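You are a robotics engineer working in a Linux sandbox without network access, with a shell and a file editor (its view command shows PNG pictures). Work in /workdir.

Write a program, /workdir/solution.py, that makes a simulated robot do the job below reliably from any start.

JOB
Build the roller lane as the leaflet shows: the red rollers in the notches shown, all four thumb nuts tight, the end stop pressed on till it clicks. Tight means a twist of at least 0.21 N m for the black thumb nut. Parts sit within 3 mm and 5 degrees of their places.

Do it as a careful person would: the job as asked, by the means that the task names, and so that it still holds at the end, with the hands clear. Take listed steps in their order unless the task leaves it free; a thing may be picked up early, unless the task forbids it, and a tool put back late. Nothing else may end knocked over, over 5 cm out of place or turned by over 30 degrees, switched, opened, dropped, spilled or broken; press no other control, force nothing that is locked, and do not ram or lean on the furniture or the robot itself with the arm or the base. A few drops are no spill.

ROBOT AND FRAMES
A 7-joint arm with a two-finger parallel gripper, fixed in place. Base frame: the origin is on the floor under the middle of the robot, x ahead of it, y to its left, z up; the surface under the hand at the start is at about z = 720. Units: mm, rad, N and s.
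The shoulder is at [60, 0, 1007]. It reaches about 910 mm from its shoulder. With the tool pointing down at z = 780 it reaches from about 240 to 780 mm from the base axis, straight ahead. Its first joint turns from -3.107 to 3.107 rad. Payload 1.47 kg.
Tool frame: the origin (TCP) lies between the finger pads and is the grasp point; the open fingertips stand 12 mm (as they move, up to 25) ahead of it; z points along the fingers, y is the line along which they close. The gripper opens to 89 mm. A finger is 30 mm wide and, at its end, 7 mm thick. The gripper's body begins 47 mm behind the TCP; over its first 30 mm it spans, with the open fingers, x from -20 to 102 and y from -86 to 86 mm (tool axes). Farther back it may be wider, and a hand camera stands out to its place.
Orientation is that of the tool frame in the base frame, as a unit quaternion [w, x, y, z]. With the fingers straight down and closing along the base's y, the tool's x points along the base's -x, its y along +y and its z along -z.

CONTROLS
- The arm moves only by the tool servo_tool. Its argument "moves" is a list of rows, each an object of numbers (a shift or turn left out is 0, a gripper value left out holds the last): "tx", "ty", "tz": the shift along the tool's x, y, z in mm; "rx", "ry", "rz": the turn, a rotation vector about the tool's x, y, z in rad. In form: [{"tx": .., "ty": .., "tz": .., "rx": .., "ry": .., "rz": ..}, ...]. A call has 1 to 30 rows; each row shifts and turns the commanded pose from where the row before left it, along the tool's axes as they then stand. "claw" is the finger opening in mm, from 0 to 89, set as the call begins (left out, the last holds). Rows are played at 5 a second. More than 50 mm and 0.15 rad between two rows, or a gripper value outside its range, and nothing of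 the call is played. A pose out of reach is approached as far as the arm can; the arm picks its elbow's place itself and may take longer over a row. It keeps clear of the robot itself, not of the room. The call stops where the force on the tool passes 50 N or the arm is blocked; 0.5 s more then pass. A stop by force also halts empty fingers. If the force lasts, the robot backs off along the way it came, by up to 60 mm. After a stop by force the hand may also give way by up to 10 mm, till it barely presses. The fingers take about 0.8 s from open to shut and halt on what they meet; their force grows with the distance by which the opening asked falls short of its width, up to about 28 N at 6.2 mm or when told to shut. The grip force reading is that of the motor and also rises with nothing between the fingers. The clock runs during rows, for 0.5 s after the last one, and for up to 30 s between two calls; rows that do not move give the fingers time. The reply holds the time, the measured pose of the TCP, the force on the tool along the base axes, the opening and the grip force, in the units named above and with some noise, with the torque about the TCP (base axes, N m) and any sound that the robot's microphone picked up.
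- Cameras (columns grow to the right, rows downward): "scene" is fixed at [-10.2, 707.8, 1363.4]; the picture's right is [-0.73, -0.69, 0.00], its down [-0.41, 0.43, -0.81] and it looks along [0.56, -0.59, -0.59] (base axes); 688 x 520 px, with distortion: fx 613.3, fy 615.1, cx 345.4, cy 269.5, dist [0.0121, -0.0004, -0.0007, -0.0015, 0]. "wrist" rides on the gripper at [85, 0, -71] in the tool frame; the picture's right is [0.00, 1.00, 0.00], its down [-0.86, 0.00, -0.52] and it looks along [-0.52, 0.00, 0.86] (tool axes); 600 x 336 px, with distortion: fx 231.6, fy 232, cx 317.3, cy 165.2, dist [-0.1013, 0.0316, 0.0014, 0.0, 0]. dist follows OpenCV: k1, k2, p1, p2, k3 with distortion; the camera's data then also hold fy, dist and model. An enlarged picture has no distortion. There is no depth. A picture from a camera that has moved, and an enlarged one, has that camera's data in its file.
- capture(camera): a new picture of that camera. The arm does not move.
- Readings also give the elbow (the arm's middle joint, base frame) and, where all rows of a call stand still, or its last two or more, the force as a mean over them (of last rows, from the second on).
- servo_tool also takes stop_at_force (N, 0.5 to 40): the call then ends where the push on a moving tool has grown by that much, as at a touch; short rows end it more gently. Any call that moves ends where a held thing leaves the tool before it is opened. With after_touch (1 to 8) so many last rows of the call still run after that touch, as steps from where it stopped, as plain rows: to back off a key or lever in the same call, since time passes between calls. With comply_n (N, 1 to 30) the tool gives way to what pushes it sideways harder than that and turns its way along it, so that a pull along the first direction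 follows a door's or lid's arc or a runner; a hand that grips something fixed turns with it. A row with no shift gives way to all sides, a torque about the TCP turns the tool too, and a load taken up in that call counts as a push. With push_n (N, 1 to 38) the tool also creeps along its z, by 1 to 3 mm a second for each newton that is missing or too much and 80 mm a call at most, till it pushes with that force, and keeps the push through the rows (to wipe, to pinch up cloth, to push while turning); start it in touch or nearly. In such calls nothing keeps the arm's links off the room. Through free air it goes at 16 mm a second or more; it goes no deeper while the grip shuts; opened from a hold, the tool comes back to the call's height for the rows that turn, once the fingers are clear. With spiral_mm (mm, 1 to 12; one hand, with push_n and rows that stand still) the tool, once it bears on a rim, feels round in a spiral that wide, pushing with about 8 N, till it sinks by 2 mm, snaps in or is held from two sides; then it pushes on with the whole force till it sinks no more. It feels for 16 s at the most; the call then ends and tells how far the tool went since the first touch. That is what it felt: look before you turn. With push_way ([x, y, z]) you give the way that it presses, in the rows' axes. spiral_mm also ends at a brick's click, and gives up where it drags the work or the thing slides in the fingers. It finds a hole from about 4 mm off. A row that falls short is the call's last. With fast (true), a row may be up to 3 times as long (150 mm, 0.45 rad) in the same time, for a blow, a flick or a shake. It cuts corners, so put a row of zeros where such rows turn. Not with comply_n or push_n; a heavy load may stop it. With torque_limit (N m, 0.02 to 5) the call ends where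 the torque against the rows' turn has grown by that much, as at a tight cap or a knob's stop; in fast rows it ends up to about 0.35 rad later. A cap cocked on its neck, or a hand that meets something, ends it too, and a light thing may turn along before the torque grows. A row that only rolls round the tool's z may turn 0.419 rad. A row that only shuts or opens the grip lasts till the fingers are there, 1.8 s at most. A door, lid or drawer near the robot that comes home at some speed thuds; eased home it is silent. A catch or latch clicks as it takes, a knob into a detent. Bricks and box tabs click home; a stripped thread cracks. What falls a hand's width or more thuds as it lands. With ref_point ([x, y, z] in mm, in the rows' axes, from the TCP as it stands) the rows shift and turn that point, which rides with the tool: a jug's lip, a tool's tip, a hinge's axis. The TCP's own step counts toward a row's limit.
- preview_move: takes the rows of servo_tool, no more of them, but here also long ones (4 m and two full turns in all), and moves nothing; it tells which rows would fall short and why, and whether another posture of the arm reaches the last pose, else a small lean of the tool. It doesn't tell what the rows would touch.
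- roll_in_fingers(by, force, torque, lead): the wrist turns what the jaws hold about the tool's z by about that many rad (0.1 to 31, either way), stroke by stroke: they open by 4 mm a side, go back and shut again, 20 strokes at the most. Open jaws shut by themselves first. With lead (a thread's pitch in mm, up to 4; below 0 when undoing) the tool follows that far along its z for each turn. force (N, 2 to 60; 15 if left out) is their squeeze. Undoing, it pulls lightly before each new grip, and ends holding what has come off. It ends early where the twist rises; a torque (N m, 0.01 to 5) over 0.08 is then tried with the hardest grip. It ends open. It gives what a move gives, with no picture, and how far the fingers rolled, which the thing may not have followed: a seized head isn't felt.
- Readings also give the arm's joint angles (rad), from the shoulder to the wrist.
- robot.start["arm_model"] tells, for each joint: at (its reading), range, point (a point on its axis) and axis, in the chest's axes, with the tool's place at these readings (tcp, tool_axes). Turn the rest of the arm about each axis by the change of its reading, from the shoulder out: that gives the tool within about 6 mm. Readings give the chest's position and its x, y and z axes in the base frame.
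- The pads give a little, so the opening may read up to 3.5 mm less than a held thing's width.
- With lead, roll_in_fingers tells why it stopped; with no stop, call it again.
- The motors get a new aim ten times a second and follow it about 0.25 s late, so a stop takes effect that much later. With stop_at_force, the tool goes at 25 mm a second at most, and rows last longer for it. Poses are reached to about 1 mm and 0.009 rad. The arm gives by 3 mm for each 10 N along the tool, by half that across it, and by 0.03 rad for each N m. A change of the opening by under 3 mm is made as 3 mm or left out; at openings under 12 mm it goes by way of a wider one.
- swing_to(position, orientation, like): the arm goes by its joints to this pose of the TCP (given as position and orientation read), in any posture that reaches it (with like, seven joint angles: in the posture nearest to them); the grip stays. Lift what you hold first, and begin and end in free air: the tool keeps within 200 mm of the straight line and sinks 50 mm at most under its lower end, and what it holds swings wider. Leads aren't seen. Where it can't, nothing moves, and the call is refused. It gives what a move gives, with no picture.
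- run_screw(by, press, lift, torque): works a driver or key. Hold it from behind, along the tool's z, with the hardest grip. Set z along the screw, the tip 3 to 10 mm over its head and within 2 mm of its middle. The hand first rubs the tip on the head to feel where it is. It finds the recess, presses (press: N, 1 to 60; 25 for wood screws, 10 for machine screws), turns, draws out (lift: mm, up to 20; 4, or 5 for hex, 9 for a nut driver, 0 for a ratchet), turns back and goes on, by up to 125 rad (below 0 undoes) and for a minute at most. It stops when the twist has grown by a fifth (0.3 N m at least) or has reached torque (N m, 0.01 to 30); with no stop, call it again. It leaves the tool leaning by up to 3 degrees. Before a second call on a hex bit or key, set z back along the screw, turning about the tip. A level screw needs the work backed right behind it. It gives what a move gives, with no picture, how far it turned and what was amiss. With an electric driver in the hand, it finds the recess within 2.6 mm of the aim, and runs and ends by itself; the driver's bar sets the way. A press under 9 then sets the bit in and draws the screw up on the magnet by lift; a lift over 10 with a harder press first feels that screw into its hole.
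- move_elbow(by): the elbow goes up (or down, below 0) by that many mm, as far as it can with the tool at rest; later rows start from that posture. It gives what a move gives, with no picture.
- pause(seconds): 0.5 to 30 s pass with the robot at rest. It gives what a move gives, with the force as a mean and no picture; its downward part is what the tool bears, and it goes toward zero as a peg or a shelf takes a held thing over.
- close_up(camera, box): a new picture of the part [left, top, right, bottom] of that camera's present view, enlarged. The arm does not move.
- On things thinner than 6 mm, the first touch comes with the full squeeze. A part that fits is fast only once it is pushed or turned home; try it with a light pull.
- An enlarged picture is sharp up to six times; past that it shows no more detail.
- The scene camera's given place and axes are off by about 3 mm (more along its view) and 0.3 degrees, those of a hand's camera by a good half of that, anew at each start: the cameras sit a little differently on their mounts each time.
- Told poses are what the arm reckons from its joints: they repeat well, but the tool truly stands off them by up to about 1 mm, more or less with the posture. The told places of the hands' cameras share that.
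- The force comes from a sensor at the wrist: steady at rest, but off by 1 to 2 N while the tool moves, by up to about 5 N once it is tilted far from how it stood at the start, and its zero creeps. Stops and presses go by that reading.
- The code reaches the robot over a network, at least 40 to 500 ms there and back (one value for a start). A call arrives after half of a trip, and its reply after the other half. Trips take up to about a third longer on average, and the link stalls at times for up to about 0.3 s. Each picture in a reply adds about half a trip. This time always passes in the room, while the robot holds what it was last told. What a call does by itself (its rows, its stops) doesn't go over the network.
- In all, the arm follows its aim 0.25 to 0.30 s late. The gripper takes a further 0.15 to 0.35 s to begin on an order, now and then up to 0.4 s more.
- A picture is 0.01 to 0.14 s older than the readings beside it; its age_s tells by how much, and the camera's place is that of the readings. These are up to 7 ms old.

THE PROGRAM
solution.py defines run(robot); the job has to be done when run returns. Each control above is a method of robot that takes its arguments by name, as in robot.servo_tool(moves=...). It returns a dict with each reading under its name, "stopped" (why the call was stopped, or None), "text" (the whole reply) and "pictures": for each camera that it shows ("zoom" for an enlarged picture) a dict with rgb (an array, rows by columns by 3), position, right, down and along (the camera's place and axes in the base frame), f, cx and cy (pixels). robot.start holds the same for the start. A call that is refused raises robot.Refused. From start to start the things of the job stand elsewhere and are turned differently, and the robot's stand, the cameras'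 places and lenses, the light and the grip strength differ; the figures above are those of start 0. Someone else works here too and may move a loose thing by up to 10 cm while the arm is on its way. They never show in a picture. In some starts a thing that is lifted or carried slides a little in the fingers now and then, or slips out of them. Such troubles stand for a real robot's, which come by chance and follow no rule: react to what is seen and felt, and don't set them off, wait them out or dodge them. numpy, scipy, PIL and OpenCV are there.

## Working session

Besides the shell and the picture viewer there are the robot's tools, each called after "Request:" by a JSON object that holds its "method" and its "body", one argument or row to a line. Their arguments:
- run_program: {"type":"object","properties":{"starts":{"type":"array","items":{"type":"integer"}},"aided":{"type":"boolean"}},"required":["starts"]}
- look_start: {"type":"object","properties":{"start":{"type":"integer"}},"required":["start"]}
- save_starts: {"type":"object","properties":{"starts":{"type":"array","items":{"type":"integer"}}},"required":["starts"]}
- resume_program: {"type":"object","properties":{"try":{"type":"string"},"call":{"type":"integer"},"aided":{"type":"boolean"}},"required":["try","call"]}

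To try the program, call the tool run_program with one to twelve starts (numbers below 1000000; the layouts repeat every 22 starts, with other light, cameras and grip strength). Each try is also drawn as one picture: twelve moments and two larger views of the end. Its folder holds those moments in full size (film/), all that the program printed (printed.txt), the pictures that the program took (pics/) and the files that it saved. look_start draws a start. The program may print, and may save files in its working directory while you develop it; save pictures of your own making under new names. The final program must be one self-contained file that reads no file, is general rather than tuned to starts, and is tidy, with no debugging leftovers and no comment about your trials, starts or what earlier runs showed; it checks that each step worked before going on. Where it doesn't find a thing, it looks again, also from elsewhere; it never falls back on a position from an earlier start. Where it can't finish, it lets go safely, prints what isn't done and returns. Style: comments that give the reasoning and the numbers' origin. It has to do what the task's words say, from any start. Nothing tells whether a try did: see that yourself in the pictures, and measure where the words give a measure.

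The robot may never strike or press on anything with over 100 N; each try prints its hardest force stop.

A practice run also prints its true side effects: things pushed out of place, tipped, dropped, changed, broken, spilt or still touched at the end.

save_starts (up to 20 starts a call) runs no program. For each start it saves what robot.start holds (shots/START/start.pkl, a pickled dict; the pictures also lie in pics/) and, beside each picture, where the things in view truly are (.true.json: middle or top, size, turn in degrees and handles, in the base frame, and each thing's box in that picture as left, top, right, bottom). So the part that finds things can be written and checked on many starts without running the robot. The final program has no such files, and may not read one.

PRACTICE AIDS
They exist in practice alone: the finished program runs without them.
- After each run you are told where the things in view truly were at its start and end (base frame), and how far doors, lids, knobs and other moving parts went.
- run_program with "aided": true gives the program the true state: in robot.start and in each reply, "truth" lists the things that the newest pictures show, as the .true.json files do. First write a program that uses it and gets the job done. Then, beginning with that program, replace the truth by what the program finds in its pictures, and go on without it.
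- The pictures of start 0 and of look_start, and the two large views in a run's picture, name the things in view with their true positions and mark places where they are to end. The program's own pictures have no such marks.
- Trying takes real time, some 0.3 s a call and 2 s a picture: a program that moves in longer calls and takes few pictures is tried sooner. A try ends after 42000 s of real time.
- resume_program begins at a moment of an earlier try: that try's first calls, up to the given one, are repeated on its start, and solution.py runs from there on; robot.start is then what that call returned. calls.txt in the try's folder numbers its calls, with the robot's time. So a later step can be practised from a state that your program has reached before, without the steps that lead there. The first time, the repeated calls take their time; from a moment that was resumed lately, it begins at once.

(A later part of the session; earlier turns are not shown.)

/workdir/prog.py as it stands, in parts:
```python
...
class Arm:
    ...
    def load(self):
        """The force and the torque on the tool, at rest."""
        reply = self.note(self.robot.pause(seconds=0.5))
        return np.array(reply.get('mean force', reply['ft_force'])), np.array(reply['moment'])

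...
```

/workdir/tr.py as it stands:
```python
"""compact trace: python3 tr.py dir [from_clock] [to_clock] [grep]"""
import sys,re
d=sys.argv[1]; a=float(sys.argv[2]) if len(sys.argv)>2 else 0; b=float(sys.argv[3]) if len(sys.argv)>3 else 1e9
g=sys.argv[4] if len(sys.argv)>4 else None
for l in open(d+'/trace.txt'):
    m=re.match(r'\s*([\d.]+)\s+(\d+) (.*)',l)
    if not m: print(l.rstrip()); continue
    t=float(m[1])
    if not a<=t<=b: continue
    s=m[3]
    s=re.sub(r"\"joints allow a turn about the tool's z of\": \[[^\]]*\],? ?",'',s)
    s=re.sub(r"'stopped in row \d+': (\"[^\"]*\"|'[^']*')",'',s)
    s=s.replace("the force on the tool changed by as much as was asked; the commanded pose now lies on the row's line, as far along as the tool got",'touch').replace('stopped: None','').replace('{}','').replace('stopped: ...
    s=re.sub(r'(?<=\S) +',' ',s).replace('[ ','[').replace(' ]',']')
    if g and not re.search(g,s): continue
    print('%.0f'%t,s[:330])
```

View /workdir/v/both.png

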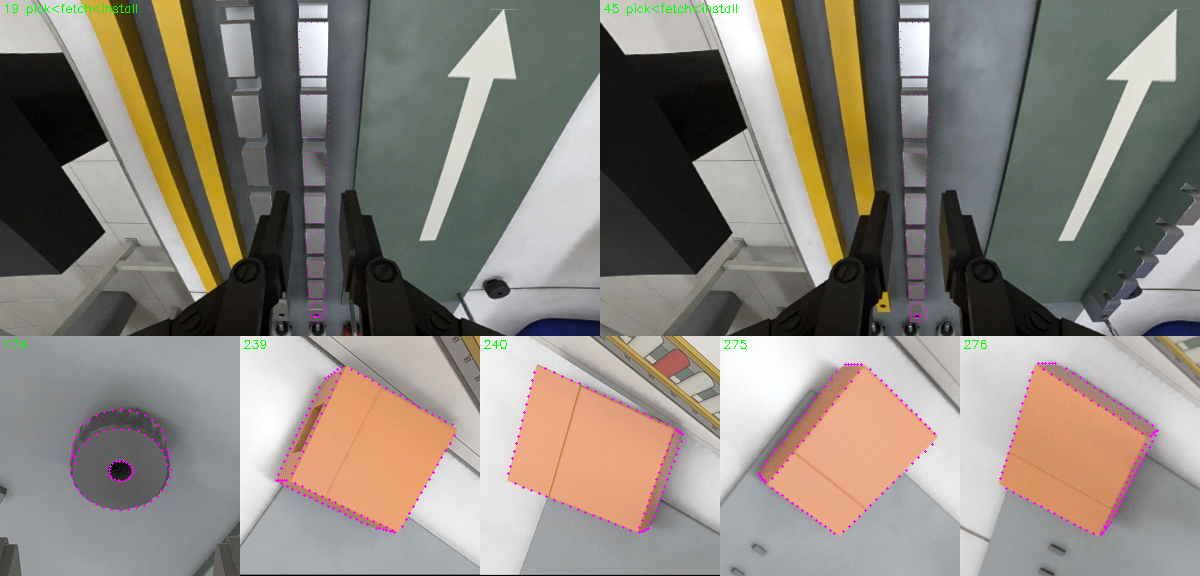

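```bash
cd /workdir && python3 tr.py runs/020_start2 937 1000 'loose|inspect nut \[' | cut -c1-200; python3 tr.py runs/020_start8 1072 1120 'loose|inspect nut \[' | cut -c1-200; for s in 2 8; do grep -m1 "loose" runs/020_start$s/trace.txt | grep -oP "nut \[.*?\]" | tr '\n' ' '; echo; done; sed -n 516,528p runs/020_start2/calls.txt | tr '\n' ';'; echo; grep -A4 "^578 " runs/020_start8/joints.txt | cut -c1-70; python3 tr.py runs/020_start0 0 700 'loose|SETB' | cut -c1-250;  python3 tr.py runs/020_start2 0 900 | grep -B1 -A0 "no place" | cut -c1-150; python3 tr.py runs/020_start5 90 200 'loose|seen_on|install' | cut -c1-150;  python3 tr.py runs/020_start1 80 700 'loose' | cut -c1-220
```

```text
982   loose stop [399. -99. 3.] 0.92; nut [345. -12. 0.] 0.93; nut [-202. -125. -2.] 0.91; nut [-311. -46. 4.] 0.88; nut [282. -99. -2.] 0.66
982  inspect nut [345.24 -12.23 0.45] tilt 0.03 q 0.93 call 551
1111   loose stop [392. -54. 27.] 1.00; nut [-333. -39. 4.] 0.87; nut [-330. -127. -2.] 0.84; nut [353. -101. -3.] 0.61
1111  inspect nut [-332.89 -38.88 4.16] tilt 0.01 q 0.87 call 608
nut [273. -37.   2.] nut [-310.  -46.    4.] nut [-202. -125.   -3.] nut [282. -98.  -1.] 
nut [-276.  -70.    3.] nut [341. -46.   1.] nut [-330. -127.   -3.] nut [ 354. -101.   -2.] 
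516 921.6 s close_up;517 925.5 s servo_tool;518 925.7 s close_up;519 926.8 s servo_tool;520 930.4 s servo_tool;521 931.9 s servo_tool;522 932.9 s servo_tool;523 934.4 s servo_tool;524 935.4 s servo_tool;525 937.3 s servo_tool;526 938.9 s servo_tool;527 940.2 s servo_tool;528 943.2 s servo_tool;
578 1067.2 servo_tool [594.2, -256.9, 755.0] [0.001, 0.973, -0.233, -0
579 1068.0 servo_tool [594.2, -256.9, 755.0] [0.001, 0.973, -0.233, -0
580 1069.4 servo_tool [594.2, -256.9, 755.0] [0.001, 0.973, -0.233, -0
581 1070.2 servo_tool [594.2, -256.9, 755.0] [0.001, 0.973, -0.233, -0
582 1072.0 servo_tool [593.9, -256.8, 814.5] [0.001, 0.973, -0.233, -0
57  loose rail [0. 156. 9.] 0.98; rail [0. 115. 10.] 0.95; guide [0. 196. 3.] 0.99; guide [-64. 273. -3.] 0.97; red [-339. 60. 7.] 0.78; red [339. 61. 7.] 0.76; stop [394. -53. 26.] 1.00; white [341. 10. 3.] 0.85; white [-340. 10. 3.] 0.82; white [-3
590  !! SETBACK none is to be seen
632   loose guide [-0. 196. 3.] 0.99; guide [-65. 272. -3.] 0.96; stop [392. -54. 26.] 1.00; white [280. 277. 2.] 0.56; nut [-282. -125. -2.] 0.94; nut [-332. -53. 4.] 0.85; nut [331. -54. 2.] 0.82; nut [281. -100. -1.] 0.68
703  inspect white [320.55 -149.01 4.65] tilt 0.07 q 0.66 call 394
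707   !! SETBACK no place from which to look
153   loose rail [1. -26. 14.] 0.98; rail [1. 156. 9.] 0.97; guide [1. 197. 2.] 1.00; guide [1. 236. 2.] 0.99; red [341. 61. 7.] 0.83; red [-339. 61. 
153 install rail [0. -71. 14.] call 76
130   loose rail [0. 156. 9.] 0.99; rail [-0. 115. 9.] 0.99; guide [-25. 242. 2.] 0.99; guide [0. 197. 3.] 0.99; red [492. 63. 4.] 0.93; red [-339. 61. 6.] 0.73; stop [392. -53. 28.] 1.00; white [341. 10. 4.] 0.81; white
664   loose guide [-25. 242. 2.] 0.99; guide [0. 197. 3.] 0.99; stop [392. -53. 29.] 1.00; white [-341. 218. 6.] 0.75; white [340. 218. 6.] 0.69; white [340. 165. 6.] 0.67; nut [272. -53. 4.] 0.94; nut [-271. -36. 4.] 0.
```

```bash
cd /workdir && for s in 0 1 2 3 4 5 6 7 8 9 10 11; do grep -m1 " loose " runs/020_start$s/trace.txt | python3 -c "
import sys,re
l=sys.stdin.read(); it=re.findall(r'(\w+) \[(.*?)\] ([\d.]+)',l)
print($s,len(it),[(k,' '.join(p.split()),q) for k,p,q in it if float(q)<0.66])"; done
python3 - <<'E'
import pickle
print(pickle.load(open('shots/0/start.pkl','rb'))['arm_model']['range'])
E
cat > solution.py <<'E'
import numpy as np
def j(r): return r['joint angles'], r['elbow'], r['position'], r['stopped']
def run(robot):
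    print(j(robot.start))
    q=[0.0,0.985,0.0,-0.174]
    def sw(**k):
        try: print('swing',k,j(robot.swing_to(**k))); return True
        except robot.Refused as e: print('refused',k,e)
    r=robot.move_elbow(by=100.0); print('elbow',j(r))
    if not sw(position=r['position'],orientation=r['orientation'],like=[0,0,0,1.9,0,1.2,-1.57]):
        sw(position=[560,0,1050],orientation=r['orientation'],like=[0,0,0,1.9,0,1.2,-1.57])
E
```

```text
0 18 [('nut', '282. -99. -3.', '0.65')]
1 19 [('white', '340. 164. 7.', '0.64'), ('nut', '335. -53. 1.', '0.63')]
2 19 [('white', '414. 247. 4.', '0.57'), ('nut', '282. -98. -1.', '0.64')]
3 19 [('white', '407. 215. 4.', '0.62')]
4 19 []
5 18 [('white', '362. 273. 7.', '0.56')]
6 19 []
7 19 [('white', '340. 112. 6.', '0.65'), ('white', '341. 164. 5.', '0.64'), ('white', '-412. 239. 4.', '0.49'), ('nut', '268. -100. -1.', '0.60')]
8 19 [('white', '393. 243. 4.', '0.52'), ('nut', '354. -101. -2.', '0.57')]
9 19 [('white', '332. 283. 3.', '0.59'), ('white', '438. 187. 7.', '0.54')]
10 19 [('white', '-340. 113. 7.', '0.65'), ('white', '498. 101. 3.', '0.51'), ('nut', '271. -99. -2.', '0.61')]
11 19 [('nut', '272. -69. 1.', '0.64')]
[[-3.05433, 3.05433], [-2.02458, 2.05949], [-3.05433, 3.05433], [-0.05236, 3.15905], [-3.05433, 3.05433], [-1.65806, 3.10669], [-3.05433, 3.05433]]
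```

Request:
{"method": "resume_program", "body": {
  "try": "runs/020_start3",
  "call": 52
}}

```text
start 3: the program ran to its end; ended at 96 s after 3 calls; force stops 0; side effects: lane rail0 is still touched; picture: runs/021_start3/film.png
truly, at the start (base frame, mm): notched rail middle [409.0, 70.0, 740.0], turned -90.0 degrees; yellow guide middle [327.0, 70.0, 734.0], turned -90.0 degrees; notched rail middle [368.0, 70.0, 740.0], turned -90.0 degrees; yellow guide middle [257.0, 23.0, 728.0], turned -89.0 degrees; white roller middle [411.0, 410.0, 738.0], turned -90.0 degrees; red brake roller middle [463.0, -270.0, 738.0], turned -90.0 degrees; white roller middle [310.0, 475.0, 738.0], turned 83.0 degrees; white roller middle [359.0, -270.0, 738.0], turned -90.0 degrees; red brake roller middle [463.0, 410.0, 738.0], turned -90.0 degrees; white roller middle [515.0, -270.0, 738.0], turned -90.0 degrees; white roller middle [359.0, 410.0, 738.0], turned -90.0 degrees; white roller middle [411.0, -270.0, 738.0], turned -90.0 degrees; white roller middle [515.0, 410.0, 738.0], turned -90.0 degrees; white roller middle [282.0, -306.0, 738.0], turned -112.0 degrees; black thumb nut middle [590.0, 408.0, 734.0], turned 119.0 degrees; black thumb nut middle [623.0, 339.0, 728.0], turned -74.0 degrees
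truly, at the end (base frame, mm): notched rail middle [480.0, 1.0, 1029.0], turned -90.0 degrees; yellow guide middle [327.0, 70.0, 734.0], turned -90.0 degrees; notched rail middle [368.0, 70.0, 740.0], turned -90.0 degrees; yellow guide middle [257.0, 23.0, 728.0], turned -89.0 degrees; white roller middle [411.0, 410.0, 738.0], turned -90.0 degrees; red brake roller middle [463.0, -270.0, 738.0], turned -90.0 degrees; white roller middle [310.0, 475.0, 738.0], turned 83.0 degrees; white roller middle [359.0, -270.0, 738.0], turned -90.0 degrees; red brake roller middle [463.0, 410.0, 738.0], turned -90.0 degrees; white roller middle [515.0, -270.0, 738.0], turned -90.0 degrees; white roller middle [359.0, 410.0, 738.0], turned -90.0 degrees; white roller middle [411.0, -270.0, 738.0], turned -90.0 degrees; white roller middle [515.0, 410.0, 738.0], turned -90.0 degrees; white roller middle [282.0, -306.0, 738.0], turned -112.0 degrees; black thumb nut middle [590.0, 408.0, 734.0], turned 119.0 degrees; black thumb nut middle [623.0, 339.0, 728.0], turned -74.0 degrees
([1.972, 0.414, -2.164, 2.005, 0.344, 1.384, -1.866], [65.0, 100.9, 1286.9], [480.1, -0.4, 1050.0], None)
elbow ([2.604, 0.23, -2.665, 2.018, 0.112, 1.33, -1.663], [54.1, 32.1, 1302.9], [480.3, -0.4, 1049.5], None)
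refused {'position': [480.3, -0.4, 1049.5], 'orientation': [-0.001, 0.708, 0.706, 0.002], 'like': [0, 0, 0, 1.9, 0, 1.2, -1.57]} it found no way there; nothing moved
refused {'position': [560, 0, 1050], 'orientation': [-0.001, 0.708, 0.706, 0.002], 'like': [0, 0, 0, 1.9, 0, 1.2, -1.57]} it found no way there; nothing moved
```

```bash
cd /workdir && ls && wc -l src/*.py && cat src/10_head.py src/20_view.py
```

```text
ba0.py
ba2.py
build.py
cal.pkl
cal2.pkl
crop.py
dev_collect.py
dev_log.py
dev_resume.py
dev_x.py
e1.py
e2.py
ed.py
exp.py
hs.py
lastrun.sh
lib0.py
lib1.py
m2.py
mont.py
off.py
pics
prog.py
qs.py
resume.py
runs
shots
show.py
showp.py
solution.py
src
src_bak1
start0
t1.py
t10.py
t11.py
t12.py
t13.py
t14.py
t15.py
t16.py
t17.py
t2.py
t3.py
t4.py
t5.py
t6.py
t7.py
t8.py
t9.py
tr.py
truth.py
v
  213 src/10_head.py
  334 src/20_view.py
  171 src/30_find.py
   41 src/35_leaflet.py
  228 src/40_arm.py
  163 src/50_plan.py
  201 src/60_job.py
  410 src/70_build.py
 1761 total
"""Builds the roller lane as its leaflet shows.

Every part is found in the wrist camera's pictures by fitting its outline, picked up, measured
again in the fingers and set into the lane under a force guard. The base plate lies loose, so
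it is measured anew as the work goes on. Units: mm, rad, N. Poses are 4 x 4 matrices.
"""
import collections
import copy
import functools
import itertools
import re

import cv2
import numpy as np
from scipy import ndimage
from scipy.spatial.transform import Rotation

# ---------------------------------------------------------------------------------------------
# The kit. Sizes are triangulated from close-ups. The lane's frame has its origin in the middle
# of the plate's top, x along the arrow and z up; a part's frame is in the middle of its box.
# ---------------------------------------------------------------------------------------------
TABLE = 720.0                       # from the task; refined when the plate is measured
MAT, PLATE = 6.0, 6.0               # thickness of the mat, and of the plate that lies on it
MAT_HALF, MAT_Y = (420.0, 171.5), 82.0      # the mat's size, and its middle as the kit is laid out
PLATE_HALF = (224.6, 81.3)
ARROW = [(101.1, 0), (60.4, 25.4), (60.4, 8.7), (-100.3, 8.7), (-100.3, -8.7), (60.4, -8.7),
         (60.4, -25.4)]
STUD_X, STUD_Y, STUD_TOP = 205.0, 71.0, 59.7
STUDS = [(STUD_X, STUD_Y), (-STUD_X, STUD_Y), (-STUD_X, -STUD_Y), (STUD_X, -STUD_Y)]
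THREAD = 6.0                        # a nut's way down from where its thread takes; the pitch is 1
TAB_X, TAB_HALF = 205.0, (5.8, 11.7, 9.2)
NOTCHES = 171.0 - 38.0 * np.arange(10)      # counted from the end stop
NOTCH_MOUTH = 5.3                   # half the width of a notch at its chamfered top
AXLE_Z = 19.3                       # a seated roller's axis over the plate
HOLE = 4.0                          # radius of the bars' holes; a stud's is 3
SLEEVE, PIN = 59.0, 3.0             # a roller's half length without its pins; their radius
NUT_HEAD = (-2.4, 8.25)             # the knurled head's extent along the nut's axis
HALF = {'rail': (220.0, 8.0, 14.0), 'guide': (220.0, 8.0, 8.0), 'white': (77.0, 12.0, 12.0),
        'red': (77.0, 12.0, 12.0), 'nut': (14.0, 14.0, 8.25), 'stop': (12.0, 28.0, 33.0)}
KIT = {'rail': 2, 'guide': 2, 'red': 2, 'stop': 1, 'white': 8, 'nut': 4}
BARS, ROLLERS = ('rail', 'guide'), ('white', 'red')
NAMES = {'rail': 'notched rail', 'guide': 'yellow guide', 'white': 'white roller',
         'red': 'red roller', 'nut': 'thumb nut', 'stop': 'end stop'}
PANEL_HALF = (92.5, 33.5)           # the plate as the leaflet draws it from above
LEAFLET = ((-315, -50, 0), (110, 250, 0))   # the sheet's corners from that drawing's middle

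UP = np.array([0.0, 0.0, 1.0])


class Setback(Exception):
    """A step did not work, but may be tried again."""


class OutOfReach(Setback):
    """The arm cannot follow a way from its present posture."""


class GivenUp(Exception):
    """A step has failed too often."""


class Part:
    """A thing of a kind at a pose. Its quality is the share of its outline that was seen there."""

    def __init__(self, kind, where):
        self.kind, self.pose, self.quality = kind, where, 0.0

    @property
    def middle(self):
        return self.pose[:3, 3]

    def at(self, where):
        moved = copy.copy(self)
        moved.pose = where
        return moved

    def outline(self, eye):
        return OUTLINES[self.kind](self.kind, eye)

    def corners(self, margin=0.0):
        half = np.add(HALF[self.kind], margin)
        return carry(self.pose, box_points(-half, half))

    def surface(self):
        return carry(self.pose, surface_of(self.kind))

    def gap_to(self, points):
        """How far points lie outside the part's box; below 0 inside it."""
        return (np.abs(carry(inverse(self.pose), points)) - HALF[self.kind]).max(axis=-1)

    def hides(self, points, eye):
        """Whether the part's box stands between points and an eye."""
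        start = carry(inverse(self.pose), points)
        sight = carry(inverse(self.pose), eye) - start + 1e-9
        shares = np.sort([(side * np.array(HALF[self.kind]) - start) / sight for side in (1, -1)], axis=0)
        return np.maximum(shares[0].max(axis=1), 0.005) < shares[1].min(axis=1)


# ---------------------------------------------------------------------------------------------
# Geometry
# ---------------------------------------------------------------------------------------------
def turn(*vector):
    """The rotation matrix of a rotation vector."""
    return cv2.Rodrigues(np.ravel(vector).astype(float))[0]


def turn_vector(rotation):
    return Rotation.from_matrix(rotation).as_rotvec()


def turn_onto(a, b):
    """The smallest rotation that takes the unit vector a to b."""
    axis = np.cross(a, b)
    return turn(unit(axis) * np.arctan2(np.linalg.norm(axis), a @ b))


def unit(vector):
    return vector / (np.linalg.norm(vector, axis=-1, keepdims=True) + 1e-12)


def angle_between(a, b):
    return np.arccos(np.clip(a @ b, -1, 1))


def wrap(angle):
    return (angle + np.pi) % (2 * np.pi) - np.pi


def heading(vector):
    return np.arctan2(vector[1], vector[0])


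def pose(position=(0, 0, 0), rotation=np.eye(3)):
    result = np.eye(4)
    result[:3, :3], result[:3, 3] = rotation, position
    return result


def turned(*vector):
    return pose(rotation=turn(*vector))


def inverse(where):
    return pose(-where[:3, :3].T @ where[:3, 3], where[:3, :3].T)


def carry(where, points):
    """Points given in the frame `where`, in its parent frame."""
    return np.asarray(points, float) @ where[:3, :3].T + where[:3, 3]


def shifted(where, shift):
    return pose(where[:3, 3] + shift, where[:3, :3])


def raised(where, height):
    return shifted(where, UP * height)


def backed(tool, distance):
    """A tool pose drawn back along the fingers."""
    return shifted(tool, -distance * tool[:3, 2])


def box_points(low, high, spacing=1e9):
    """A grid of points on the faces of a box; without a spacing, its corners."""
    axes = [np.linspace(a, b, int(np.ceil(abs(b - a) / spacing)) + 1) for a, b in zip(low, high)]
    grid = np.array(list(itertools.product(*axes)))
    return grid[((grid == low) | (grid == high)).any(axis=1)]


def tube_points(radius, low, high):
    """Points on a cylinder about z."""
    return np.vstack([ring(0, 0, z, radius, int(2 * radius))[:, :3]
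                      for z in np.linspace(low, high, int((high - low) / 4) + 2)])


@functools.lru_cache(None)
def surface_of(kind):
    """Points about 4 mm apart on a part, for keeping the hand clear of it."""
    half = np.array(HALF[kind])
    if kind in ROLLERS:
        return np.vstack([tube_points(half[1], -SLEEVE, SLEEVE),
                          tube_points(PIN, -half[0], half[0])])[:, [2, 0, 1]]
    if kind == 'nut':
        return np.vstack([tube_points(half[0], *NUT_HEAD), tube_points(8, -half[2], half[2])])
    return box_points(-half, half, 4.0)


# ---------------------------------------------------------------------------------------------
# The hand's shape in the tool frame, measured in the scene camera's pictures
# ---------------------------------------------------------------------------------------------
def tip_reach(opening):
    """How far the fingertips stand ahead of the TCP (found by touching a flat top)."""
    return float(np.interp(opening, (0, 16, 28, 35, 50, 70, 89),
                           (24.6, 25.2, 25.0, 24.6, 22.8, 18.8, 12.3)))


@functools.lru_cache(None)
def hand_boxes(opening):
    """The hand's half at y > 0 as boxes (low, high), and the corners of both halves' boxes."""
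    tip, pad = tip_reach(opening), opening / 2
    link = np.linspace((0, pad + 12, tip - 44), (0, pad + 42, tip - 66), 5)
    boxes = np.array([((-15, pad, tip - 40), (15, pad + 7, tip)),               # pad
                      ((-9, pad + 7, tip - 40), (9, pad + 12.5, tip - 9)),      # rib on its back
                      ((-14, pad - 2, tip - 66), (14, pad + 14, tip - 42)),     # inner link
                      *((joint - (11, 7, 7), joint + (11, 7, 7)) for joint in link),
                      ((-25, 0, -100), (25, 50, -47)),          # body
                      ((-42, 0, -230), (42, 52, -100)),         # upper body
                      ((25, 0, -98), (102, 15, -60)),           # camera
                      ((-62, 0, -112), (-25, 17, -72)),         # box on the hand's back
                      ((-65, 0, -400), (65, 65, -230))], float)     # the arm's last joints
    return boxes, np.array([box_points(*box) * (1, side, 1) for box in boxes for side in (1, -1)])


# ---------------------------------------------------------------------------------------------
# Pictures
# ---------------------------------------------------------------------------------------------
def told_pose(picture):
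    """A picture's camera as told: x to the right, y down, z along the view."""
    axes = np.array([picture['right'], picture['down'], picture['along']], float).T
    return pose(picture['position'], Rotation.from_matrix(axes).as_matrix())


class Camera:
    """What stays the same in all pictures of one camera: its mounting error and colour cast."""

    def __init__(self, picture):
        self.lens = picture
        self.error = np.eye(4)
        # The brightest greyish pixels are the white table; they give the white balance.
        pixels = cv2.blur(picture['rgb'].astype(np.float32), (5, 5)).reshape(-1, 3)
        low, high = pixels.min(axis=1), pixels.max(axis=1)
        grey = pixels[(low > 0.75 * high) & (high < 250)]
        white = np.median(grey[grey.sum(axis=1) >= np.percentile(grey.sum(axis=1), 70)], axis=0)
        self.gains = (200.0 / white).astype(np.float32)


class View:
    """One picture, with the means to go between its pixels and the base frame."""

    def __init__(self, picture, camera, tool=None, opening=None):
        self.camera, self.tool = camera, tool
        self.told = told_pose(picture)
        self.image = picture['rgb'].astype(np.float32) * camera.gains
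        self.size = np.array(self.image.shape[1::-1])
        self.focal = np.array([picture['f'], picture.get('fy', picture['f'])])
        self.centre = np.array([picture['cx'], picture['cy']])
        self.distortion = np.array(picture.get('dist', np.zeros(5)), float)
        self.smoothed = {}
        self.free = np.ones(self.image.shape[:2], np.uint8)
        for corners in hand_boxes(round(opening))[1][:18] if tool is not None else ():
            self.hide(carry(tool, corners))             # the fingers and the body

    def hide(self, corners):
        """Leaves out of account what lies behind a convex thing."""
        ends = np.array(list(itertools.combinations(corners, 2)))
        pixels, depth = self.project(np.vstack(np.linspace(ends[:, 0], ends[:, 1], 12)))
        if (depth > 10).any():
            hull = cv2.convexHull(np.clip(pixels[depth > 10], -9999, 9999).astype(np.int32))
            cv2.fillConvexPoly(self.free, hull, 0)

    @property
    def pose(self):
        return self.told @ self.camera.error

    @property
    def eye(self):
        return self.pose[:3, 3]

    def project(self, points):
        """The pixels and depths of points, by OpenCV's lens model."""
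        local = carry(inverse(self.pose), points)
        depth = local[..., 2]
        x, y = np.moveaxis(np.clip(local[..., :2] / np.maximum(depth, 1)[..., None], -9, 9), -1, 0)
        k1, k2, p1, p2, k3 = self.distortion
        square = np.minimum(x * x + y * y, 4.0)     # the model holds only within the picture
        gain = 1 + square * (k1 + square * (k2 + square * k3))
        bent = np.stack([x * gain + 2 * p1 * x * y + p2 * (square + 2 * x * x),
                         y * gain + 2 * p2 * x * y + p1 * (square + 2 * y * y)], axis=-1)
        return bent * self.focal + self.centre, depth

    def rays(self, pixels):
        plain = ((np.asarray(pixels, float) - self.centre) / self.focal).reshape(-1, 1, 2)
        plain = cv2.undistortPoints(plain, np.eye(3), self.distortion)[:, 0]
        return unit(np.c_[plain, np.ones(len(plain))] @ self.pose[:3, :3].T)

    def at_height(self, point, height):
        """Where the line of sight through a point reaches another height."""
        sight = point - self.eye
        return self.eye + sight * (height - self.eye[2]) / sight[2]

    def shows(self, points, margin=2):
        pixels, depth = self.project(points)
        inside = ((pixels >= margin) & (pixels <= self.size - 1 - margin)).all(axis=-1)
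        u, v = np.moveaxis(np.clip(pixels, 0, self.size - 1).astype(int), -1, 0)
        return inside & (depth > 10) & (self.free[v, u] > 0)

    def sample(self, pixels, blur=0.7):
        """The colours at pixels, from the picture smoothed by about `blur` pixels."""
        level = max(0, int(round(2 * np.log2(blur / 0.7))))
        if level not in self.smoothed:
            self.smoothed[level] = cv2.GaussianBlur(self.image, (0, 0), 0.7 * 2 ** (level / 2))
        grid = pixels.astype(np.float32).reshape(len(pixels), -1, 2)
        colours = cv2.remap(self.smoothed[level], grid, None, cv2.INTER_LINEAR,
                            borderMode=cv2.BORDER_REPLICATE)
        return colours.reshape(pixels.shape[:-1] + (3,))

    def colours(self, points):
        """The colours at those of the points that show."""
        points = points[self.shows(points)]
        return self.sample(self.project(points)[0]) if len(points) else np.zeros((0, 3))

    def find_edges(self, points, tangents, reach):
        """Looks up to `reach` mm to both sides of outline points for the picture's edge.

        Gives for each point the edge's offset in pixels, its contrast, how the offset changes
        as the point moves (pixels per mm along the base axes), and the reach in pixels."""
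        pixels, depth = self.project(points)
        along = unit(self.project(points + 0.2 * tangents)[0] - pixels)
        across = along[:, ::-1] * (1, -1)
        span = max(2.0, reach * self.focal[0] / np.median(depth))
        blur = max(0.7, span / 7)
        step = max(0.5, blur / 2)
        offsets = step * np.arange(-int(span / step) - 3, int(span / step) + 4)
        grid = (pixels[:, None, None] + offsets[:, None, None] * across[:, None, None]
                + (np.arange(-2, 3) * max(1.0, blur))[:, None] * along[:, None, None])
        profile = self.sample(grid, blur).mean(axis=2)
        slope = np.linalg.norm(profile[:, 4:] - profile[:, :-4], axis=2)
        contrast = slope / (np.linalg.norm(profile, axis=2).mean(axis=1, keepdims=True) + 50)
        before, here, after = contrast[:, :-2], contrast[:, 1:-1], contrast[:, 2:]
        offsets = offsets[3:-3]
        # Of several edges, prefer the near one unless it is much the weaker.
        merit = np.sqrt(here) * ((here >= before) & (here > after)) * np.exp(-(offsets / span) ** 2)
        best = np.arange(len(points)), merit.argmax(axis=1)
        bend = np.minimum(before[best] - 2 * here[best] + after[best], -1e-9)
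        offset = offsets[best[1]] + step * np.clip((before[best] - after[best]) / (2 * bend), -1, 1)
        change = np.stack([((self.project(points + 0.1 * axis)[0] - pixels) * across).sum(axis=1)
                           for axis in np.eye(3)], axis=1) / 0.1
        return offset, here[best] * (merit[best] > 0), change, span


# ---------------------------------------------------------------------------------------------
# Outlines: the edges of a thing that show from an eye point, in the thing's own frame.
# A stroke is an array of rows (point, tangent).
# ---------------------------------------------------------------------------------------------
def line(a, b, spacing=4.0):
    a, b = np.array(a, float), np.array(b, float)
    count = max(2, int(np.linalg.norm(b - a) / spacing))
    points = a + np.outer((np.arange(count) + 1) / (count + 1), b - a)
    return np.c_[points, np.tile(unit(b - a), (count, 1))]


def polygon(corners, z, spacing=4.0):
    return [line((*a, z), (*b, z), spacing) for a, b in zip(corners, corners[1:] + corners[:1])]


def rectangle(x, y, half_x, half_y):
    return [(x + i * half_x, y + j * half_y) for i, j in ((1, 1), (-1, 1), (-1, -1), (1, -1))]


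def ring(x, y, z, radius, count):
    angles = np.arange(count) * 2 * np.pi / count
    cos, sin, zero = np.cos(angles), np.sin(angles), np.zeros(count)
    return np.c_[x + radius * cos, y + radius * sin, z + zero, -sin, cos, zero]


def cylinder(eye, radius, low, high, count, spacing):
    """The two flanks of a cylinder about z, and what shows of its two rims."""
    aside = np.arccos(min(1.0, radius / max(np.hypot(*eye[:2]), 1e-6)))
    strokes = [line((radius * np.cos(a), radius * np.sin(a), low),
                    (radius * np.cos(a), radius * np.sin(a), high), spacing)
               for a in (heading(eye) - aside, heading(eye) + aside) if aside > 0]
    for z, faces_eye in ((low, eye[2] < low), (high, eye[2] > high)):
        rim = ring(0, 0, z, radius, count)
        strokes.append(rim[faces_eye | (rim[:, :2] @ eye[:2] > radius ** 2)])
    return strokes


def bar_outline(kind, eye):
    length, width, top = HALF[kind]
    strokes = [ring(x, 0, top, HOLE, 16) for x in (-STUD_X, STUD_X)]
    cuts = [x + side * NOTCH_MOUTH for x in NOTCHES for side in (1, -1)] if kind == 'rail' else []
    ends = [length] + cuts + [-length]
    for a, b in zip(ends[::2], ends[1::2]):
        strokes += polygon(rectangle((a + b) / 2, 0, (a - b) / 2, width), top)
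    return np.vstack(strokes)


def roller_outline(kind, eye):
    eye = eye[[1, 2, 0]]            # drawn about z, then turned to lie along x
    length, radius, _ = HALF[kind]
    strokes = cylinder(eye, radius, -SLEEVE, SLEEVE, 28, 4.0)
    for end in (-1, 1):
        pin = np.vstack(cylinder(eye, PIN, *sorted((end * (SLEEVE + 2), end * length)), 8, 3.0))
        if end * eye[2] > SLEEVE:
            strokes.append(pin)
        else:                       # of the far pin, only what the sleeve does not hide
            share = (end * SLEEVE - pin[:, 2]) / (eye[2] - pin[:, 2])
            passing = pin[:, :2] + share[:, None] * (eye[:2] - pin[:, :2])
            strokes.append(pin[np.linalg.norm(passing, axis=1) > radius + 1])
    return np.vstack(strokes)[:, [2, 0, 1, 5, 3, 4]]


def nut_outline(kind, eye):
    # The knurl's mean radius is 13.8. A chamfer of 1 mm leads in to the top face, whose crisp
    # rim stands for the knurl's upper edge on the near side.
    bottom, top = NUT_HEAD
    flanks = np.vstack(cylinder(eye, 13.8, bottom, top - 1, 36, 2.5))
    face = ring(0, 0, top, 13.05, 36)
    near = [points[:, :2] @ eye[:2] > 150 for points in (flanks, face)]
    strokes = [flanks[~(near[0] & (flanks[:, 2] == top - 1) & (eye[2] > top))], face[near[1] & (eye[2] > top)]]
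    if abs(eye[2]) > 0.3 * np.linalg.norm(eye):
        strokes.append(ring(0, 0, np.sign(eye[2]) * top, 3.25, 20))
    if eye[2] < bottom:
        strokes.append(ring(0, 0, -top, 8.0, 14))       # the collar underneath
    return np.vstack(strokes)


def stud_outline(kind, eye):
    return ring(0, 0, 0, 2.05, 40)      # its flat top


def stop_outline(kind, eye):
    half, strokes = np.array(HALF[kind]), []
    for axis, i, j in itertools.product(range(3), (-1, 1), (-1, 1)):
        signs = np.roll((0, i, j), axis)
        if (signs * eye > half).any():      # a face at this edge shows
            reach = np.eye(3)[axis] * half
            strokes.append(line(signs * half - reach, signs * half + reach))
    return np.vstack(strokes)


def flat_outline(kind, eye):
    corners = {'arrow': ARROW, 'mat': rectangle(0, 0, *MAT_HALF), 'panel': rectangle(0, 0, *PANEL_HALF)}
    return np.vstack(polygon(corners[kind], 0, 2.0 if kind == 'arrow' else 4.0))


OUTLINES = {'rail': bar_outline, 'guide': bar_outline, 'white': roller_outline,
            'red': roller_outline, 'nut': nut_outline, 'stop': stop_outline, 'stud': stud_outline,
            'arrow': flat_outline, 'mat': flat_outline, 'panel': flat_outline}


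class Lane(Part):
    """The plate, and the parts that are built onto it with their poses in its frame."""

    def __init__(self, where):
        super().__init__('lane', where)
        self.built = []
        self.bare = False           # whether to leave the parts out of the outline

    def parts(self):
        return [part.at(self.pose @ part.pose) for part in self.built]

    def outline(self, eye):
        """What shows of the rim, the arrow, the studs' tops and the parts."""
        strokes = [(None, np.vstack(polygon(rectangle(0, 0, *PLATE_HALF), 0) + polygon(ARROW, 0, 2.0)))]
        for part in [] if self.bare else self.built:
            own = part.outline(carry(inverse(part.pose), eye))
            strokes.append((part, np.c_[carry(part.pose, own[:, :3]), own[:, 3:] @ part.pose[:3, :3].T]))
        shown = [stud_outline('stud', eye) + (x, y, STUD_TOP, 0, 0, 0) for x, y in STUDS]
        for owner, stroke in strokes:
            for part in self.built:
                if part is not owner:
                    stroke = stroke[~part.hides(stroke[:, :3], eye)]
            shown.append(stroke)
        return np.vstack(shown)

    def surface(self):
        studs = [tube_points(3, 0, STUD_TOP) + (x, y, 0) for x, y in STUDS]
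        tab = box_points(-np.array(TAB_HALF), np.array(TAB_HALF), 4.0) + (TAB_X, 0, TAB_HALF[2])
        return carry(self.pose, np.vstack(studs + [tab] + [part.surface() for part in self.built]))


# ---------------------------------------------------------------------------------------------
# Fitting outlines to pictures
# ---------------------------------------------------------------------------------------------
FAINT = 0.035       # the least contrast that is an edge; grain stays under about 0.02


def edges_of(view, part, reach):
    """The outline's points that show in a view, and what View.find_edges gives for them."""
    outline = part.outline(carry(inverse(part.pose), view.eye))
    points, tangents = carry(part.pose, outline[:, :3]), outline[:, 3:] @ part.pose[:3, :3].T
    shown = view.shows(points, 4)
    if shown.sum() < 6:
        return None
    return (points[shown],) + view.find_edges(points[shown], tangents[shown], reach)


def support(views, part):
    """The share of an outline that lies on an edge of the views, to 0.7 mm or a pixel."""
    found = filter(None, (edges_of(view, part, 1.5) for view in views))
    hits = [(np.abs(offset) < span / 2) & (contrast > FAINT) for _, offset, contrast, _, span in found]
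    return float(np.concatenate(hits).mean()) if hits else 0.0


def fit(views, start, slack, reaches, camera=None):
    """Moves the part `start` so that its outline lies on the edges in the views.

    `slack` is how far off it may be: three shifts and three turns in its own axes. Each of
    `reaches` is one round, which looks that far for edges. With `camera`, that camera's
    mounting error is estimated along with the pose."""
    part = start.at(start.pose)
    mount_slack = (3, 3, 3, 0.006, 0.006, 0.006) if camera else ()     # twice what the task tells
    stiffness = 1 / np.square(np.r_[slack, mount_slack])
    for reach in reaches:
        rows, offsets, weights, spans = [], [], [], []
        for view in views:
            found = edges_of(view, part, reach)
            if found is None:
                continue
            points, offset, contrast, change, span = found
            # How the offsets answer to shifts and turns of the thing and, opposite, of the camera.
            columns = [sign * answer @ frame[:3, :3]
                       for sign, frame in ((1, part.pose), (-1, view.pose))[:2 if camera else 1]
                       for answer in (change, np.cross(points - frame[:3, 3], change))]
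            rows.append(np.hstack(columns))
            offsets.append(offset)
            # Neighbouring points err alike, so a view counts as 12 of them at the most.
            weights.append(np.clip(contrast / FAINT / 2 - 0.3, 0, 1) * min(1, 12 / len(offset)))
            spans.append(np.full(len(offset), span))
        if not rows:
            break
        rows, offsets, weights, spans = map(np.concatenate, (rows, offsets, weights, spans))
        moved = [inverse(start.pose) @ part.pose] + ([camera.error] if camera else [])
        strain = np.concatenate([np.r_[m[:3, 3], turn_vector(m[:3, :3])] for m in moved])
        step = np.zeros(len(stiffness))
        for share in (1.0, 0.5, 0.3, 0.2):          # Cauchy weights that narrow step by step
            scale = np.maximum(0.5, share * spans)
            weight = weights / (1 + ((offsets - rows @ step) / scale) ** 2) / scale ** 2
            step = np.linalg.solve(rows.T @ (rows * weight[:, None]) + np.diag(stiffness),
                                   rows.T @ (weight * offsets) - stiffness * strain)
        part.pose = part.pose @ pose(step[:3], turn(step[3:6]))
        if camera:
            camera.error = camera.error @ pose(step[6:9], turn(step[9:]))
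    part.quality = support(views, part)
    return part


def slides(shift, yaw):
    """The slack of a thing that stays level at its height."""
    return shift, shift, 0.01, 1e-5, 1e-5, yaw


def best_fit(views, starts, slack, reaches):
    return max((fit(views, start, slack, reaches) for start in starts), key=lambda part: part.quality)
```

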